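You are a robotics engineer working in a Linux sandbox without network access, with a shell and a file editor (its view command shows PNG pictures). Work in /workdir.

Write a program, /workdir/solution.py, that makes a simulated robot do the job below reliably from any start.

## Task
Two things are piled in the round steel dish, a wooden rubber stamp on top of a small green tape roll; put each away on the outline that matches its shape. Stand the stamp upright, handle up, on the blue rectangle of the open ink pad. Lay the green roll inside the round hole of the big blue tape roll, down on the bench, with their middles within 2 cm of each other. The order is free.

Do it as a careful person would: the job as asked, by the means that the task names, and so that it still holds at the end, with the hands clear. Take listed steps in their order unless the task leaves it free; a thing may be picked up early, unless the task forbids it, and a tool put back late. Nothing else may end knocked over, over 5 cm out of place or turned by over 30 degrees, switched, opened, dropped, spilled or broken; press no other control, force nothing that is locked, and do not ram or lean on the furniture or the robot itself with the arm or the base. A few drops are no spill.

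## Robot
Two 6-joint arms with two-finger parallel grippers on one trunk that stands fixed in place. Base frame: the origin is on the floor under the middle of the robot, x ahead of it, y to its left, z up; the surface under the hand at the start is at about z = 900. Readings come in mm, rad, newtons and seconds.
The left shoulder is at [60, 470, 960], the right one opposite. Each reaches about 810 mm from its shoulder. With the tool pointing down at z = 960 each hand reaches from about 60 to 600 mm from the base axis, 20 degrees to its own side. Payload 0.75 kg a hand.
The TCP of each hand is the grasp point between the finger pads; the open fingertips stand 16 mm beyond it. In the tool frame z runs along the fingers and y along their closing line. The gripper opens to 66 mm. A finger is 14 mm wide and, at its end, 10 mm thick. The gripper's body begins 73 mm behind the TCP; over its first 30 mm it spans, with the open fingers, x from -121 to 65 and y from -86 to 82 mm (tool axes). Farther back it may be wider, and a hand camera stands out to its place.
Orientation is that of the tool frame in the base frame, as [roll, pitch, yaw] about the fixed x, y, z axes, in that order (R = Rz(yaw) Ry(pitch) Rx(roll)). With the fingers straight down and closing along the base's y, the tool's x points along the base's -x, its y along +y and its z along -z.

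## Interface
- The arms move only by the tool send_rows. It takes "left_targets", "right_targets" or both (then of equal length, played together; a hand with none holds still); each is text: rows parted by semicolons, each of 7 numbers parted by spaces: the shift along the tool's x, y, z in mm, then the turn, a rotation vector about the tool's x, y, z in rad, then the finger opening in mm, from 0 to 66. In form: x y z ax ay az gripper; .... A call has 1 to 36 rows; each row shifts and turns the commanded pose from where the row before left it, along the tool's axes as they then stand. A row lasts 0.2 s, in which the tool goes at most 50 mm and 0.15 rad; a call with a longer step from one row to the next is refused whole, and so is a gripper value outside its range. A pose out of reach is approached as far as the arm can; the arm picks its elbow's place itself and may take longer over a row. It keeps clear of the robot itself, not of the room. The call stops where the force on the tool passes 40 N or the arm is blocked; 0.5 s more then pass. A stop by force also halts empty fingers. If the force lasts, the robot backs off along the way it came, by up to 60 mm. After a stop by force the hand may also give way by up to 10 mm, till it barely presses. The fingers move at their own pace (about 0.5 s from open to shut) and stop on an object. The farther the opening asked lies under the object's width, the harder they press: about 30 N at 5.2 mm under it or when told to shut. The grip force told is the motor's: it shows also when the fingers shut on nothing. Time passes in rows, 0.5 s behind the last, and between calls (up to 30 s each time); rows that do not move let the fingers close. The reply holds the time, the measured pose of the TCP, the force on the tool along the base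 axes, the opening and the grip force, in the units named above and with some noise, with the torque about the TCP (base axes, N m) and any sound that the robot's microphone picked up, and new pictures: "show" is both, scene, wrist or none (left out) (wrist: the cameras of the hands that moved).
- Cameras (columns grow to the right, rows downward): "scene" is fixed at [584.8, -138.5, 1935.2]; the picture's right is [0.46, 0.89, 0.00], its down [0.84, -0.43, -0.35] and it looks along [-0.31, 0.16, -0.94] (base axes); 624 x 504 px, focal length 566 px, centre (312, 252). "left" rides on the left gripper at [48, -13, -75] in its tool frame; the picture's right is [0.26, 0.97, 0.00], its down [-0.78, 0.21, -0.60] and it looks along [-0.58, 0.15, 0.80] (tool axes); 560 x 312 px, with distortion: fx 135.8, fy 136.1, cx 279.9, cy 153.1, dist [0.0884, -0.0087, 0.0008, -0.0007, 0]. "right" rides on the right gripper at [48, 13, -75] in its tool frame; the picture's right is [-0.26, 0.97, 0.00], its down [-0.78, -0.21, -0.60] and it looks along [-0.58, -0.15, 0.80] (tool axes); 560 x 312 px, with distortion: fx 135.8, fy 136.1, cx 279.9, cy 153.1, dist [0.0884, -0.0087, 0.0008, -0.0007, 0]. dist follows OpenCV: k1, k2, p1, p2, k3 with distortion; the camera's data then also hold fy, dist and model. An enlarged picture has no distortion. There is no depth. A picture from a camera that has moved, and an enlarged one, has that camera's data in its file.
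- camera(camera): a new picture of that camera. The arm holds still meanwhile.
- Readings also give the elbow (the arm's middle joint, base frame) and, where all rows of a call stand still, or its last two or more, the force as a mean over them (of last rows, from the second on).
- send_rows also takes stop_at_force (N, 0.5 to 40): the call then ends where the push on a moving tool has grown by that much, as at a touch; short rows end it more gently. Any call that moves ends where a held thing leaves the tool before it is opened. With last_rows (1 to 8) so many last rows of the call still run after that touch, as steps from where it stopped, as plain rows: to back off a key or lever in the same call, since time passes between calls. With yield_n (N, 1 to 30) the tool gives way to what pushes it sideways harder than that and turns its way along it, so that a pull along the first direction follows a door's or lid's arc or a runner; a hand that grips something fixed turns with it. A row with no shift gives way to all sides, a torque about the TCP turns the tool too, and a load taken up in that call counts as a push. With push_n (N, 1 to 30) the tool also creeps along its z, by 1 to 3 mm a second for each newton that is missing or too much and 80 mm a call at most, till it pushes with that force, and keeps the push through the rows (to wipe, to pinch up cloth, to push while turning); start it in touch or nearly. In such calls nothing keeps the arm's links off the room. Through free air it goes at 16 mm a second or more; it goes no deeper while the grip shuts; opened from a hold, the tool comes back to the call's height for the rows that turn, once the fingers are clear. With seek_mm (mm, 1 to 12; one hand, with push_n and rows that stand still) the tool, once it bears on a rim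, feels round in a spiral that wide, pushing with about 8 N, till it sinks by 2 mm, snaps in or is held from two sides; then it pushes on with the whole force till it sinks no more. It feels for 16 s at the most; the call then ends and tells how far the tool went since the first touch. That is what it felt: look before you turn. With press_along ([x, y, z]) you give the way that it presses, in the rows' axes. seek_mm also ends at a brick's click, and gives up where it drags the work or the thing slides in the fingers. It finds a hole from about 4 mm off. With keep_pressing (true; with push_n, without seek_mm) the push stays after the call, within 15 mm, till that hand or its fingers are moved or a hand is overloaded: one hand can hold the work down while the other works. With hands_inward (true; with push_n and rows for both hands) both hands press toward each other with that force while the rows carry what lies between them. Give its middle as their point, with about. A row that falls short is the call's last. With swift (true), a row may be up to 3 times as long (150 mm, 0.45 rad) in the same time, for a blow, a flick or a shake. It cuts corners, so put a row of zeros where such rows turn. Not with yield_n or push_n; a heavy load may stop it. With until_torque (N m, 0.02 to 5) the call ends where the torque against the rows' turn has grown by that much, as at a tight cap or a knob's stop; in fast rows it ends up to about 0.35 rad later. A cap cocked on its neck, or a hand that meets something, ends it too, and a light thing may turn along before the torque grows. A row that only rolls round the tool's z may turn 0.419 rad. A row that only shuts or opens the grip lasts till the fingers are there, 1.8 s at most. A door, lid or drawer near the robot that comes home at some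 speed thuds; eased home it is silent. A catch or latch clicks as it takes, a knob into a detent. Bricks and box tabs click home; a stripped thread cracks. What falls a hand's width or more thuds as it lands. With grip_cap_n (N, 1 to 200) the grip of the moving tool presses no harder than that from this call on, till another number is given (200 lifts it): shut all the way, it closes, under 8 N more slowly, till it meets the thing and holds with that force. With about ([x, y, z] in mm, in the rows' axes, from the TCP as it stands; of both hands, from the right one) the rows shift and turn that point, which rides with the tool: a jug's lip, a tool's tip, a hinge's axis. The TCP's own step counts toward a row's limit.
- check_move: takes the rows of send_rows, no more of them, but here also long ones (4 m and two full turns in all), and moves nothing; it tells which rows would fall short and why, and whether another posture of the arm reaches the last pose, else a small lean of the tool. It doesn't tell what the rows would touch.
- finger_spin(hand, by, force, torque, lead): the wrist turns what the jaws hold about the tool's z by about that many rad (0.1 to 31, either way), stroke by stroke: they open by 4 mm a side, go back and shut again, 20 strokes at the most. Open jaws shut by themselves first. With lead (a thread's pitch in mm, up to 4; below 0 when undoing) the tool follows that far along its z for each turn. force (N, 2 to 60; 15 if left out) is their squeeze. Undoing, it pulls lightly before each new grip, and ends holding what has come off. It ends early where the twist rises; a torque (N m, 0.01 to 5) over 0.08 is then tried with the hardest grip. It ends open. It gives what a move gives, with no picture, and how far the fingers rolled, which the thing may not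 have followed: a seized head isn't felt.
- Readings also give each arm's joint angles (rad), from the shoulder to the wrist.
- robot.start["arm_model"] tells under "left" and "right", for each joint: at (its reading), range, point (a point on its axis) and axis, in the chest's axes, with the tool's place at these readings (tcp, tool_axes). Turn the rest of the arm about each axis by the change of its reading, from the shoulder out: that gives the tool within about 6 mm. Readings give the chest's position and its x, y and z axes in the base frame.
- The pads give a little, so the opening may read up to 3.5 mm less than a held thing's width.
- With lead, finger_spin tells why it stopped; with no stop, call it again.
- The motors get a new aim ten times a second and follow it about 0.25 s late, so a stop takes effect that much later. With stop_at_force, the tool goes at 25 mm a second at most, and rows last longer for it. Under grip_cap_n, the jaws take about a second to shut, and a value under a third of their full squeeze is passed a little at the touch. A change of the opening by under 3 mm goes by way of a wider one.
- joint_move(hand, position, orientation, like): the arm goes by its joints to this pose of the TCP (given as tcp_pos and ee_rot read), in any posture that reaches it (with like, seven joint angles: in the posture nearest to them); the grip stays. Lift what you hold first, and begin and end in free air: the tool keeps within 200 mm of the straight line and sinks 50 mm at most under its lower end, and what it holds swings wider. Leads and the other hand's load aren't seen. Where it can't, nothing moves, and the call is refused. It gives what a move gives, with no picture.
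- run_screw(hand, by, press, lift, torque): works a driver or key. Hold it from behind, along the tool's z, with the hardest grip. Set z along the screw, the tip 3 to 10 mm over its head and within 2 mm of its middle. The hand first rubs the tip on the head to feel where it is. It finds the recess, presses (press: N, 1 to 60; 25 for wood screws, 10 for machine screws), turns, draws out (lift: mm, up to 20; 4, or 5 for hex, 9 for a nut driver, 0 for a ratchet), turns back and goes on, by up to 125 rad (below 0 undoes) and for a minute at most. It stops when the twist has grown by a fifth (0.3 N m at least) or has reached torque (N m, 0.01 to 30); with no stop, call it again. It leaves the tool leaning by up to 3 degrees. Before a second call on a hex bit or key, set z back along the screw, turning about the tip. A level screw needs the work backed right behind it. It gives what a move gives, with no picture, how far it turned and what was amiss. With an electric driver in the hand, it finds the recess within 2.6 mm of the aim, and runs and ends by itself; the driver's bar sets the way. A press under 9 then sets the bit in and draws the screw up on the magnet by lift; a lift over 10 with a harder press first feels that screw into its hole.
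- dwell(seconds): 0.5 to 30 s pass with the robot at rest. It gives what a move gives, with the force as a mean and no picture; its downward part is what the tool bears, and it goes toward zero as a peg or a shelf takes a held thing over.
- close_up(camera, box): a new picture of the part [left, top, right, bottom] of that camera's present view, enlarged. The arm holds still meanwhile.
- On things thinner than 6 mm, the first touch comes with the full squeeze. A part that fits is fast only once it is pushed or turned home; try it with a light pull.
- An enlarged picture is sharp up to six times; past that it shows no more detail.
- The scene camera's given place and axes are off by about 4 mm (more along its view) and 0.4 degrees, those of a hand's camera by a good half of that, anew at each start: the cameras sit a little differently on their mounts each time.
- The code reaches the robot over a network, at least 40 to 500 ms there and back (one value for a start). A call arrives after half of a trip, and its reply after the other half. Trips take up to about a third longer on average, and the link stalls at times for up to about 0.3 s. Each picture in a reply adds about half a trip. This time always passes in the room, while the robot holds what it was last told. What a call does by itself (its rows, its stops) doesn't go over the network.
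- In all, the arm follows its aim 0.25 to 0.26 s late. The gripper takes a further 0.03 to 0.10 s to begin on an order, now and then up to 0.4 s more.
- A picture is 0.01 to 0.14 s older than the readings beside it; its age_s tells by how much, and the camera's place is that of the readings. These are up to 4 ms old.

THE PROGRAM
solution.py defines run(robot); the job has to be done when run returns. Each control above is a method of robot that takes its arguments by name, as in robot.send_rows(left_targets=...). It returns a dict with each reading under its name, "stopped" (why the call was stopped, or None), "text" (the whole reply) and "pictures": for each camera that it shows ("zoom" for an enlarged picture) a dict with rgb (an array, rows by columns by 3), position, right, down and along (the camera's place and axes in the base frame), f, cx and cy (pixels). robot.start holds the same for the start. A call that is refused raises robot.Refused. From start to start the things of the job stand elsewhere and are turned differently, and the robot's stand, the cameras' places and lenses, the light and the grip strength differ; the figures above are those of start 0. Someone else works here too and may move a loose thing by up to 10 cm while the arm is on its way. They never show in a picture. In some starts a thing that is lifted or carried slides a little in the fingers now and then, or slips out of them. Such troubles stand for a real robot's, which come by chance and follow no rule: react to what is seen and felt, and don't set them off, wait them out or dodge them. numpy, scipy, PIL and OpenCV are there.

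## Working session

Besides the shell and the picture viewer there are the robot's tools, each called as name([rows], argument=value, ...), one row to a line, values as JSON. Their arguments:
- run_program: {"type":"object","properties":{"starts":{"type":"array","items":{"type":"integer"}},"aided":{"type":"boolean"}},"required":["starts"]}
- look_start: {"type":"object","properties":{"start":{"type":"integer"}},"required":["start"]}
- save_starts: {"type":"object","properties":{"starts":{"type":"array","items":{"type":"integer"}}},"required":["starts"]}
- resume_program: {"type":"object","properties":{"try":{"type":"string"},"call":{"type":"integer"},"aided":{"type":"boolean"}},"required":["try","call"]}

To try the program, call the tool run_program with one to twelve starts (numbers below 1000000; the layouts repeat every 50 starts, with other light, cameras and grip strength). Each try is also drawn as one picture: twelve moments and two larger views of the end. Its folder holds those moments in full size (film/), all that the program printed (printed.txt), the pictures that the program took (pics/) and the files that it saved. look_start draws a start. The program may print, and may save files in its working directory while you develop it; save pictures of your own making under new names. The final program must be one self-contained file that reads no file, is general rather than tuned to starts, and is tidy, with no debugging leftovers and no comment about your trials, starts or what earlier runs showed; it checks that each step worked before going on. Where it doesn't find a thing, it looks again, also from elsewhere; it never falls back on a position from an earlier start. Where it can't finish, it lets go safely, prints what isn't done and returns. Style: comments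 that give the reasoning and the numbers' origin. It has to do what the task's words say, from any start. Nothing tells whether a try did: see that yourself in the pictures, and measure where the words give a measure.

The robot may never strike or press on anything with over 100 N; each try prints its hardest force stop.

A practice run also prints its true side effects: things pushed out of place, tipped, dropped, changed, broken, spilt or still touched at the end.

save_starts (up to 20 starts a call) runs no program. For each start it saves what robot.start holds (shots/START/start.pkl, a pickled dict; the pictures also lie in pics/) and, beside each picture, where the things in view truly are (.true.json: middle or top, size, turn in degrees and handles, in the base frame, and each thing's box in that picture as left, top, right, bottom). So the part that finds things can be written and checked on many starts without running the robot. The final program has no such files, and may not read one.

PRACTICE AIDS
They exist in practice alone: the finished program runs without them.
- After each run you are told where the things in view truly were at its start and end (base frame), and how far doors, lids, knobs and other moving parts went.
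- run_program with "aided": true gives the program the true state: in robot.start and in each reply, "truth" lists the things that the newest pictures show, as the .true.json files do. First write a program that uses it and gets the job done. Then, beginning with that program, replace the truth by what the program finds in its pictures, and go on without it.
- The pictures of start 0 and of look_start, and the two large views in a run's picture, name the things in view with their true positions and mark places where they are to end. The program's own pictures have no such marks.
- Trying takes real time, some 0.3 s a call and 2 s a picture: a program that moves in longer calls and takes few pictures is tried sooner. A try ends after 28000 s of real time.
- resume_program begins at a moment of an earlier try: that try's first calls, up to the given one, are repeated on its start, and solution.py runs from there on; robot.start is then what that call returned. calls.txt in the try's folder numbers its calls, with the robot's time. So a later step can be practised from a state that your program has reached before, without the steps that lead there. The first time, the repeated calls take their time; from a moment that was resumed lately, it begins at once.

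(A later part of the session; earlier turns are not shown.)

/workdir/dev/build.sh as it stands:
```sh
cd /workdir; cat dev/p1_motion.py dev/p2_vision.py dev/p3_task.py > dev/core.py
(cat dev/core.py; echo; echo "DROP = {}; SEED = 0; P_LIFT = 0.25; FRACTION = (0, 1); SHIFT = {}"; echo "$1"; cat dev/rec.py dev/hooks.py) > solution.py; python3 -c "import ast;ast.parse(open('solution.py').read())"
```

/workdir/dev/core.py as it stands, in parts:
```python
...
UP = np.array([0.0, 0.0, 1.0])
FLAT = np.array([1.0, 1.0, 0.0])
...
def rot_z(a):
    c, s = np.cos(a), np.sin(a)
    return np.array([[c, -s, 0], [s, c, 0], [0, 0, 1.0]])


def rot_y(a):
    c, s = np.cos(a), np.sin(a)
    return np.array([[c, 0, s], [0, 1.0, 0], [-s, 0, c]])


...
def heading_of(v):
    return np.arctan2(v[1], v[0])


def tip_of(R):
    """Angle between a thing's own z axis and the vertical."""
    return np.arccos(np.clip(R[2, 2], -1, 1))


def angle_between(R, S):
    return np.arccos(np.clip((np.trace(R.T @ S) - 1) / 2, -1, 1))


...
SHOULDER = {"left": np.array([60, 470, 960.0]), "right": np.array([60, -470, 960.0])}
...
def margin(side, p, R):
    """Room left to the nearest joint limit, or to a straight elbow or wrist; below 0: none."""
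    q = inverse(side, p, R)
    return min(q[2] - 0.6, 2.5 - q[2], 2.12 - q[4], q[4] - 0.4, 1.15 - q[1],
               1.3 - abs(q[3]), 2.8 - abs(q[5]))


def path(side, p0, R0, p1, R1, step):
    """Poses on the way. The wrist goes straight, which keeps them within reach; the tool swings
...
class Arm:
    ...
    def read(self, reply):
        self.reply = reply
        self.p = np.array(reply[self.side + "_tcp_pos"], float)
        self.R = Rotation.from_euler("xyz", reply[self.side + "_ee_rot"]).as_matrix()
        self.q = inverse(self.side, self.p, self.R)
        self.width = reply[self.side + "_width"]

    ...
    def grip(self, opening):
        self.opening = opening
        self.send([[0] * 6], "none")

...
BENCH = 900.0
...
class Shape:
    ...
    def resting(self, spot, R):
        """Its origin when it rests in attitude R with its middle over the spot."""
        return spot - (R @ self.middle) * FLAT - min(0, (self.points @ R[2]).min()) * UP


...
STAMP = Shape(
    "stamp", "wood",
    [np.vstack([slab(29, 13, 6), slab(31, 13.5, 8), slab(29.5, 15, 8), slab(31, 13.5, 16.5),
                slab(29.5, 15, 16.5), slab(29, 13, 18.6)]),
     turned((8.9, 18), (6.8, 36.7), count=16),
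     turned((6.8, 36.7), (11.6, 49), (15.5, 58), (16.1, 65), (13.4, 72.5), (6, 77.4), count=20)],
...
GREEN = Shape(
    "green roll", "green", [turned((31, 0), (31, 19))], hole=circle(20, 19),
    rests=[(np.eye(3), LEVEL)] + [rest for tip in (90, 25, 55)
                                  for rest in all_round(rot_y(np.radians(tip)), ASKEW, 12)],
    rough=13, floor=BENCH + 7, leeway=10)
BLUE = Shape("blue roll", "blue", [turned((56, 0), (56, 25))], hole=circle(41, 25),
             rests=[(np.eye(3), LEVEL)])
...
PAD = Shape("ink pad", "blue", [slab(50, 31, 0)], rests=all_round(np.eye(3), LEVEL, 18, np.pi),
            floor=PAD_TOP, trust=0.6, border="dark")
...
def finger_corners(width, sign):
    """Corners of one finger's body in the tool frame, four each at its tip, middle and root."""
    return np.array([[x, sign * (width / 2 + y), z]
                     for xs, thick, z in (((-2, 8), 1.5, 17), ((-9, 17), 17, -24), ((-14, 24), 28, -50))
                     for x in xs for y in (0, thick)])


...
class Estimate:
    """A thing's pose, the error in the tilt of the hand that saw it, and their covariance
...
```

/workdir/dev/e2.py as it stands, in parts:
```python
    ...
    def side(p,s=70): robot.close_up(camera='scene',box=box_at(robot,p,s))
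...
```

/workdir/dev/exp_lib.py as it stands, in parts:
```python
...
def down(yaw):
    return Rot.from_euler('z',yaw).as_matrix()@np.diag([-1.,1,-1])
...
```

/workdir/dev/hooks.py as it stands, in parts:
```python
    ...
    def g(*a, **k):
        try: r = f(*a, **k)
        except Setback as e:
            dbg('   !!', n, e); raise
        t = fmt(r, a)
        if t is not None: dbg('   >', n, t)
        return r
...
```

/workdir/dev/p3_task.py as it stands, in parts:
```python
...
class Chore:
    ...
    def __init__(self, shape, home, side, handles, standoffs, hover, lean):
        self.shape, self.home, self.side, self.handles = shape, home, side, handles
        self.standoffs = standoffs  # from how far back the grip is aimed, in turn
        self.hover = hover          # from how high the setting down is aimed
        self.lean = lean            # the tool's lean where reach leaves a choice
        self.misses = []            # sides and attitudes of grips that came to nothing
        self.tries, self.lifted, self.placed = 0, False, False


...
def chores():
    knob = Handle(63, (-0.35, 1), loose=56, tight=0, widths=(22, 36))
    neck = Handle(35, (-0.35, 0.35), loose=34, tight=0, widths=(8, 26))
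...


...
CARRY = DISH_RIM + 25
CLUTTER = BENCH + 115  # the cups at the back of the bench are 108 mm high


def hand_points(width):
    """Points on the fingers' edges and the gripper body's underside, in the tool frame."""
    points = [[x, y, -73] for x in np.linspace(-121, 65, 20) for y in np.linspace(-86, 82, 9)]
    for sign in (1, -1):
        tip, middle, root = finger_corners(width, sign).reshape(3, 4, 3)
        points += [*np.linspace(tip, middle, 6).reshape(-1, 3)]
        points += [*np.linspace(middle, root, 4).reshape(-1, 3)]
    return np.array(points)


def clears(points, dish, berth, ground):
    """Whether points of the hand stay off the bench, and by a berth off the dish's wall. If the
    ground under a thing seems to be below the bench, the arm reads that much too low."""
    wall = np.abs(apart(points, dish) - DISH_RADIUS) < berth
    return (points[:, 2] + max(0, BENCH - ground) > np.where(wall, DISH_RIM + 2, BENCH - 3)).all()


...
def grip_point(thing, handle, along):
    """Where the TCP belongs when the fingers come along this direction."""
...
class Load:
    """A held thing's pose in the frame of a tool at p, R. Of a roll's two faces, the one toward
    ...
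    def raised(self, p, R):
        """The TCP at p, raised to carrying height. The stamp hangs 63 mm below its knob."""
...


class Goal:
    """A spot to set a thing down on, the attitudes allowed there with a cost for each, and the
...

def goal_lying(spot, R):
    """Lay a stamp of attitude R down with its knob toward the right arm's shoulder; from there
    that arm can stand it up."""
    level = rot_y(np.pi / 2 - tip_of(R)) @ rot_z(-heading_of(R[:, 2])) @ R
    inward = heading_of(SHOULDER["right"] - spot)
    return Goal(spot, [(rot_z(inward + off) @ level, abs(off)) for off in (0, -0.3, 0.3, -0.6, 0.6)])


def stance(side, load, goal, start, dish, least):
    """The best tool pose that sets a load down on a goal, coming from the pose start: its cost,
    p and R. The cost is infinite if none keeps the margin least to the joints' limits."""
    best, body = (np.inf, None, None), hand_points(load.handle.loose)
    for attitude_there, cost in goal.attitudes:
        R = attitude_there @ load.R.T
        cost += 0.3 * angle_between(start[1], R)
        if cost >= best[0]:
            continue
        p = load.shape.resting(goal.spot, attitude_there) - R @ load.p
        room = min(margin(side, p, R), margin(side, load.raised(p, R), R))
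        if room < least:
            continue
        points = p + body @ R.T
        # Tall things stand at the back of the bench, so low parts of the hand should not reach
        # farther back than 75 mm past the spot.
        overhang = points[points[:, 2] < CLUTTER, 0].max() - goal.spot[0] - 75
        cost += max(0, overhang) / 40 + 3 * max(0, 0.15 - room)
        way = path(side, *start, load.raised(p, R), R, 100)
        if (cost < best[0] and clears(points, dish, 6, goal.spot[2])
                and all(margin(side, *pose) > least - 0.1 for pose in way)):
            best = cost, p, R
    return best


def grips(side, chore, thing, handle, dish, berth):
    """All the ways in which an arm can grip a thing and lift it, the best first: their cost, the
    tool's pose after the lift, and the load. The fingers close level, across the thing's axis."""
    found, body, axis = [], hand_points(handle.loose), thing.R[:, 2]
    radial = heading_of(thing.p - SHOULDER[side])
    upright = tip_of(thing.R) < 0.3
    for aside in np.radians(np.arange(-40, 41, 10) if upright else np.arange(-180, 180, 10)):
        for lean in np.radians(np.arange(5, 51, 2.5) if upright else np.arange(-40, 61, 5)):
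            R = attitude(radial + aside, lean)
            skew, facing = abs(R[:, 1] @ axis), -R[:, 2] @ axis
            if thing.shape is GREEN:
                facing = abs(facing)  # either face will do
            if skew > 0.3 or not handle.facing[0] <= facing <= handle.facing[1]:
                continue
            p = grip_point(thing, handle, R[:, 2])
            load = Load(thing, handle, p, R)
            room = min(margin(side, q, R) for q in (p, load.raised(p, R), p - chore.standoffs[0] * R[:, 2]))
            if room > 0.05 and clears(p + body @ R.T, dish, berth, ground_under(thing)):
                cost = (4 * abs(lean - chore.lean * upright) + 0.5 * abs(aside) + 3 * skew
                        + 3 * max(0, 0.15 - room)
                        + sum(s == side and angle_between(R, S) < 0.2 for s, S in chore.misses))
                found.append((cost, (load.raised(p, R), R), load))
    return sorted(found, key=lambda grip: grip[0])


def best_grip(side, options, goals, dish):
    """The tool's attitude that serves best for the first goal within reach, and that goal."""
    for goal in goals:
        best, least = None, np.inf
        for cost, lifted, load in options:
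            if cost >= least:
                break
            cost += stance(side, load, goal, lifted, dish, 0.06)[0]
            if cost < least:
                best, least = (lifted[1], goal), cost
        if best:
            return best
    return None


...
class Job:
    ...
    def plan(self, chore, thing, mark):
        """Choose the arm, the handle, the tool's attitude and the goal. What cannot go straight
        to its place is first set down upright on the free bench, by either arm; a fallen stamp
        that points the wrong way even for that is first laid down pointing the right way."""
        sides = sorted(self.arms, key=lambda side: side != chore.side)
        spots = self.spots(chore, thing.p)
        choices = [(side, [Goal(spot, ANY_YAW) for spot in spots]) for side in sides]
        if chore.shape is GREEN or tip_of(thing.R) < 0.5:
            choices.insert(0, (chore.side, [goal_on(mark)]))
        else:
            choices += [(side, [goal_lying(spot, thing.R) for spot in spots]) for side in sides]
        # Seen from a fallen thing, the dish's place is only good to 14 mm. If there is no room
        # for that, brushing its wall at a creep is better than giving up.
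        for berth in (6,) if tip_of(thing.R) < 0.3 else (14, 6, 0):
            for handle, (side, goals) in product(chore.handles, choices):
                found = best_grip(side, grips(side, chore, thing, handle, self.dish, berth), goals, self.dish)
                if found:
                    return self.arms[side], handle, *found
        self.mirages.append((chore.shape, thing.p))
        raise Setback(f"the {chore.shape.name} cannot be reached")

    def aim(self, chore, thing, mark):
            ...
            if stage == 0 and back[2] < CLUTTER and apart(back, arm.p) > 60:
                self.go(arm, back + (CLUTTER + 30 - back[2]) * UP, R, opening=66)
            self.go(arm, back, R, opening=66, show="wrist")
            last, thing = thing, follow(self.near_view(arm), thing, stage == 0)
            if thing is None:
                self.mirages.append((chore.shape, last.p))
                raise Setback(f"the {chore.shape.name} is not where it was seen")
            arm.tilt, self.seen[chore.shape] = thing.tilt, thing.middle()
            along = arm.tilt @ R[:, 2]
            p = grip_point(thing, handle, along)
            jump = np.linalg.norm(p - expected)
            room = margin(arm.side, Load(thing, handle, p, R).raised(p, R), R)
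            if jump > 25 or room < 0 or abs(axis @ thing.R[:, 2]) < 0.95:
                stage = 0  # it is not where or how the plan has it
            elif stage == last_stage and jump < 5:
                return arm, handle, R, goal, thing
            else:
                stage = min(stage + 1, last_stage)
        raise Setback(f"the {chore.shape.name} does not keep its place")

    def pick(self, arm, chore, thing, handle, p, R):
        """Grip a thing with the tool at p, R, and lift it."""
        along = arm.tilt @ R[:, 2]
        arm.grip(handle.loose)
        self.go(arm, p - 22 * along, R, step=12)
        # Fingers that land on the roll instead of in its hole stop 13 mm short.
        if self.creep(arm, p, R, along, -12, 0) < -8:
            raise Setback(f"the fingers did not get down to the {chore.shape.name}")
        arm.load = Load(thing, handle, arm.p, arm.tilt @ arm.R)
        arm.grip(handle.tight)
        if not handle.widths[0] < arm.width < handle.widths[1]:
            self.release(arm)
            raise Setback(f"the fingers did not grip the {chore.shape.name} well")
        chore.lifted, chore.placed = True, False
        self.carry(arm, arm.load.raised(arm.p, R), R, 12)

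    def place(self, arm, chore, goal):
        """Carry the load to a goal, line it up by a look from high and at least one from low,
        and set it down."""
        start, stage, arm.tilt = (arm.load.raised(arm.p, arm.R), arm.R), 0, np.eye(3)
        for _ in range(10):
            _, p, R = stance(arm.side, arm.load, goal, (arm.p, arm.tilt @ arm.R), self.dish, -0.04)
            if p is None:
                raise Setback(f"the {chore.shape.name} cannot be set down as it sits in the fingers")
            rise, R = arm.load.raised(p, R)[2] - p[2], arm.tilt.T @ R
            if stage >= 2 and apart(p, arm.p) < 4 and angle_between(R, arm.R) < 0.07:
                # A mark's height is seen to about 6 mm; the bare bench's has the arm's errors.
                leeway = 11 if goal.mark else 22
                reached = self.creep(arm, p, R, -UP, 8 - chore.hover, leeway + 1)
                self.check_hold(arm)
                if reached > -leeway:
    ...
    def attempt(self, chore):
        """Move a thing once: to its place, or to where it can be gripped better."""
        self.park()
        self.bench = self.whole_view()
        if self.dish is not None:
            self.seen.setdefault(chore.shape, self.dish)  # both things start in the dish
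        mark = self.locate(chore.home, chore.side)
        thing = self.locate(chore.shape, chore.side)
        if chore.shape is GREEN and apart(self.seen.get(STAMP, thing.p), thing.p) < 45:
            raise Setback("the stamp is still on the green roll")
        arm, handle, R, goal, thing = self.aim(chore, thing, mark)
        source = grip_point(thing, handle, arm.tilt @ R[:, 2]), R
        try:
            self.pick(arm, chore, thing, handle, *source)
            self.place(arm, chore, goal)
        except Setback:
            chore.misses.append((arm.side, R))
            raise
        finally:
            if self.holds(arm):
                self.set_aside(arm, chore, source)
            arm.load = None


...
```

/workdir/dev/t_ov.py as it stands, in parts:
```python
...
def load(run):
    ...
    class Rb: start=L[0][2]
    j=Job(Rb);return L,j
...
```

```bash
cd /workdir; python3 - <<'E'
def rep(a,b,n=1):
    global s
    assert s.count(a)==n,(a,s.count(a)); s=s.replace(a,b)
p='/workdir/dev/p3_task.py';s=open(p).read()
i=s.index('def hand_points(width):');j=s.index('def clears(')
s=s[:i]+'''# Points on the underside of the gripper's body, in the tool frame.
BODY = np.array([[x, y, -73] for x in np.linspace(-121, 65, 20) for y in np.linspace(-86, 82, 9)])


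def hand_points(width):
    """Points on the gripper's body and along the fingers' edges, in the tool frame."""
    points = [BODY]
    for sign in (1, -1):
        tip, middle, root = finger_corners(width, sign).reshape(3, 4, 3)
        points += [*np.linspace(tip, middle, 6), *np.linspace(middle, root, 4)]
    return np.vstack(points)


def crowding(p, R):
    """The cost of the gripper's body coming near other things: low ones, up to 30 mm high, may
    be anywhere, and tall ones toward the back of the bench, from 75 mm past the TCP."""
    points = p + BODY @ R.T
    overhang = points[points[:, 2] < CLUTTER, 0].max(initial=0) - p[0] - 75
    return max(0, overhang) / 40 + max(0, BENCH + 30 - points[:, 2].min()) / 8


'''+s[j:]
s=s.replace('''CLUTTER = BENCH + 115  # the cups at the back of the bench are 108 mm high


# Points''','''CLUTTER = BENCH + 115  # the cups at the back of the bench are 108 mm high
# Points''')
i=s.index('def goal_lying(');j=s.index('def grips(')
s=s[:i]+'''def goal_lying(spot, R):
    """Lay a stamp of attitude R down with its knob toward the right arm's shoulder; from there
    that arm can stand it up. On a short side of its block it rests with its knob 0.33 rad down."""
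    tip = np.pi / 2 + 0.33 * abs(np.cos(heading_of(R[2])))
    lying = rot_y(tip - tip_of(R)) @ rot_z(-heading_of(R[:, 2])) @ R
    inward = heading_of(SHOULDER["right"] - spot)
    return Goal(spot, [(rot_z(inward + off) @ lying, abs(off)) for off in (0, -0.3, 0.3, -0.6, 0.6)])


def stance(side, load, goal, start, dish, strict):
    """The best tool pose that sets a load down on a goal, coming from the pose start: its cost,
    p and R, with an infinite cost if there is none. Plans are strict, so as to keep two things in
    hand for the deed: some of the joints' range, and setting the load down tipped by 0.15 rad,
    from where it settles by itself."""
    least, tips = (0.06, [0]) if strict else (-0.04, [0, -0.15, 0.15])
    best, hand = (np.inf, None, None), hand_points(load.handle.loose)
    for tip, (there, cost) in product(tips, goal.attitudes):
        R = there @ load.R.T @ rot_y(tip)
        swing = angle_between(start[1], R)
        cost += 20 * abs(tip) + 0.3 * swing + 3 * min(swing, 0.2)  # the last, against dithering
        if cost >= best[0]:
            continue
        p = load.shape.resting(goal.spot, R @ load.R) - R @ load.p
        room = min(margin(side, p, R), margin(side, load.raised(p, R), R))
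        cost += crowding(p, R) + 3 * max(0, 0.15 - room)
        way = path(side, *start, load.raised(p, R), R, 100)
        if (room > least and cost < best[0] and clears(p + hand @ R.T, dish, 6, goal.spot[2])
                and all(margin(side, *pose) > least - 0.1 for pose in way)):
            best = cost, p, R
    return best


'''+s[j:]
rep('found, body, axis = [], hand_points','found, hand, axis = [], hand_points')
rep('clears(p + body @ R.T, dish, berth','clears(p + hand @ R.T, dish, berth')
rep('''                        + 3 * max(0, 0.15 - room)
                        + sum(s == side and angle_between(R, S) < 0.2 for s, S in chore.misses))
''','''                        + 3 * max(0, 0.15 - room) + (0 if upright else crowding(p, R))
                        + 2 * sum(h is handle and angle_between(R, S) < 0.2 for h, S in chore.misses))
''')
rep('lifted, dish, 0.06)[0]','lifted, dish, strict=True)[0]')
rep('''            _, p, R = stance(arm.side, arm.load, goal, (arm.p, arm.tilt @ arm.R), self.dish, -0.04)
''','''            _, p, R = stance(arm.side, arm.load, goal, (arm.p, arm.tilt @ arm.R), self.dish, strict=False)
''')
rep("# sides and attitudes of grips that came to nothing","# handles and attitudes of the grips tried since it was last lifted")
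rep('''        # Seen from a fallen thing''','''        handles = sorted(chore.handles, key=lambda handle: sum(h is handle for h, _ in chore.misses))
        # Seen from a fallen thing''')
rep('product(chore.handles, choices)','product(handles, choices)')
rep('''        along = arm.tilt @ R[:, 2]
        arm.grip(handle.loose)
''','''        along = arm.tilt @ R[:, 2]
        chore.misses.append((handle, R))
        arm.grip(handle.loose)
''')
rep("chore.lifted, chore.placed = True, False","chore.lifted, chore.placed, chore.misses = True, False, []")
rep('''        except Setback:
            chore.misses.append((arm.side, R))
            raise
''','')
open(p,'w').write(s)
E
sh dev/build.sh "DROP={'stamp':1}; SEED=2; P_LIFT=0; FRACTION=(.65,1)"; awk 'length>110' dev/core.py
cat > dev/t_plan2.py <<'E'
exec(open('/workdir/dev/t_scene.py').read().split("def one(s)")[0])
def att(r): return '%2.0f/%4.0f'%(np.degrees(np.arccos(-r[2,2])),np.degrees(heading_of(-r[:,0])))
def one(s):
    d=pickle.load(open(f'/workdir/shots/{s}/start.pkl','rb'));T=json.load(open(f'/workdir/shots/{s}/pics/000_scene.true.json'))['things']
    class Rb: start=d
    j=Job(Rb);g=lambda n,k:[x for x in T if x['name']==n and k in x]
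    c=np.array(g('rubber stamp','centre')[0]['centre'],float)*FLAT;j.dish=c
    E=lambda sh,p,yaw=0:Estimate(sh,np.array(p,float),rot_z(np.radians(yaw)),None)
    pad=g('ink pad','top')[0];o=[];t0=time.time()
    marks=[E(PAD,pad['top'],pad['yaw']),E(BLUE,np.array(g('masking tape','centre')[0]['centre'])*FLAT+900*UP)]
    for ch,th,m in zip(chores(),(E(STAMP,c+926*UP,-90),E(GREEN,c+907*UP)),marks):
        arm,h,R,goal=j.plan(ch,th,m);p=grip_point(th,h,R[:,2]);L=Load(th,h,p,R)
        cost,q,S=stance(arm.side,L,goal,(L.raised(p,R),R),c,False)
        o.append('%s %s>%s%s'%(arm.side[0],att(R),att(S),'' if goal.mark else ' RELAY'))
    return f'{s:2d} '+' | '.join(o)
if __name__=='__main__':
    from multiprocessing import Pool
    R=Pool(2).map(one,range(40))
    for a in zip(R[::2],R[1::2]): print(*a,sep='   ')
E
time OMP_NUM_THREADS=1 python3 dev/t_plan2.py
```

```text
 0 r  8/  64> 8/  82 | l 18/ -84>18/ -84    1 r 30/  56>30/ -44 | l 18/ -10>18/ -10
 2 r 18/  54>18/ 118 | l 18/ -14>18/ -14    3 r 15/  51>15/ 124 | l 23/ -55>23/ -55
 4 r  8/  55> 8/  -9 | l 20/ -30>20/ -30    5 r  8/  54> 8/ 137 | l 23/ -40>23/ -40
 6 r 23/  52>23/  47 | l 20/ -22>20/ -22    7 r  5/  60> 5/  32 | l 18/ -85>18/ -85
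 8 r  5/  57> 5/ 101 | l 18/ -83>18/ -83    9 r 13/  50>13/  31 | l 25/ -56>25/ -56
10 r 15/  66>15/  79 | l 18/ -91>18/ -91   11 r 20/  62>20/ 135 | l 18/ -16>18/ -16
12 r 20/  46>20/ 128 | r 18/  16>18/  16 RELAY   13 r 18/  59>18/ 135 | l 18/ -16>18/ -16
14 r 33/  56>33/ -38 | l 18/ -10>18/ -10   15 r 30/  56>30/ -51 | l 18/ -10>18/ -10
16 r  8/  55> 8/  46 | l 20/ -30>20/ -30   17 r 18/  46>18/ -24 | r 25/  46>25/  46 RELAY
18 r 10/  62>10/ 121 | l 18/ -92>18/ -92   19 r 20/  59>20/ 129 | l 18/ -85>18/ -85
20 r 38/  62>38/  42 | l 18/ -16>18/ -16   21 r 13/  50>13/   8 | l 25/ -46>25/ -46
22 r 10/  61>10/ 146 | l 18/ -91>18/ -91   23 r 33/  45>33/  84 | l 18/  -9>18/  -9
24 r 20/  59>20/  93 | l 18/ -15>18/ -15   25 r 25/  55>25/  44 | l 18/ -12>18/ -12
26 r 15/  57>15/ 121 | l 18/ -17>18/ -17   27 r 30/  56>30/  42 | l 18/ -10>18/ -10
28 r 20/  60>20/ 142 | l 18/ -15>18/ -15   29 r 20/  53>20/  21 | l 20/ -23>20/ -23
30 r 10/  55>10/ -16 | l 18/ -89>18/ -89   31 r 15/  48>15/   9 | l 30/ -54>30/ -54
32 r  5/  54> 5/ -20 | l 25/ -65>25/ -65   33 r 18/  55>18/  52 | l 18/ -15>18/ -15
34 r 18/  59>18/ -28 | l 18/ -16>18/ -16   35 r 10/  52>10/  63 | l 23/ -38>23/ -38
36 r 15/  57>15/ -21 | l 18/ -17>18/ -17   37 r 13/  60>13/  -2 | l 18/ -90>18/ -90
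38 r 10/  51>10/ 130 | l 23/ -57>23/ -57   39 r 23/  52>23/  -7 | l 20/ -22>20/ -22
real	0m18.105s
user	0m31.374s
sys	0m1.515s
```

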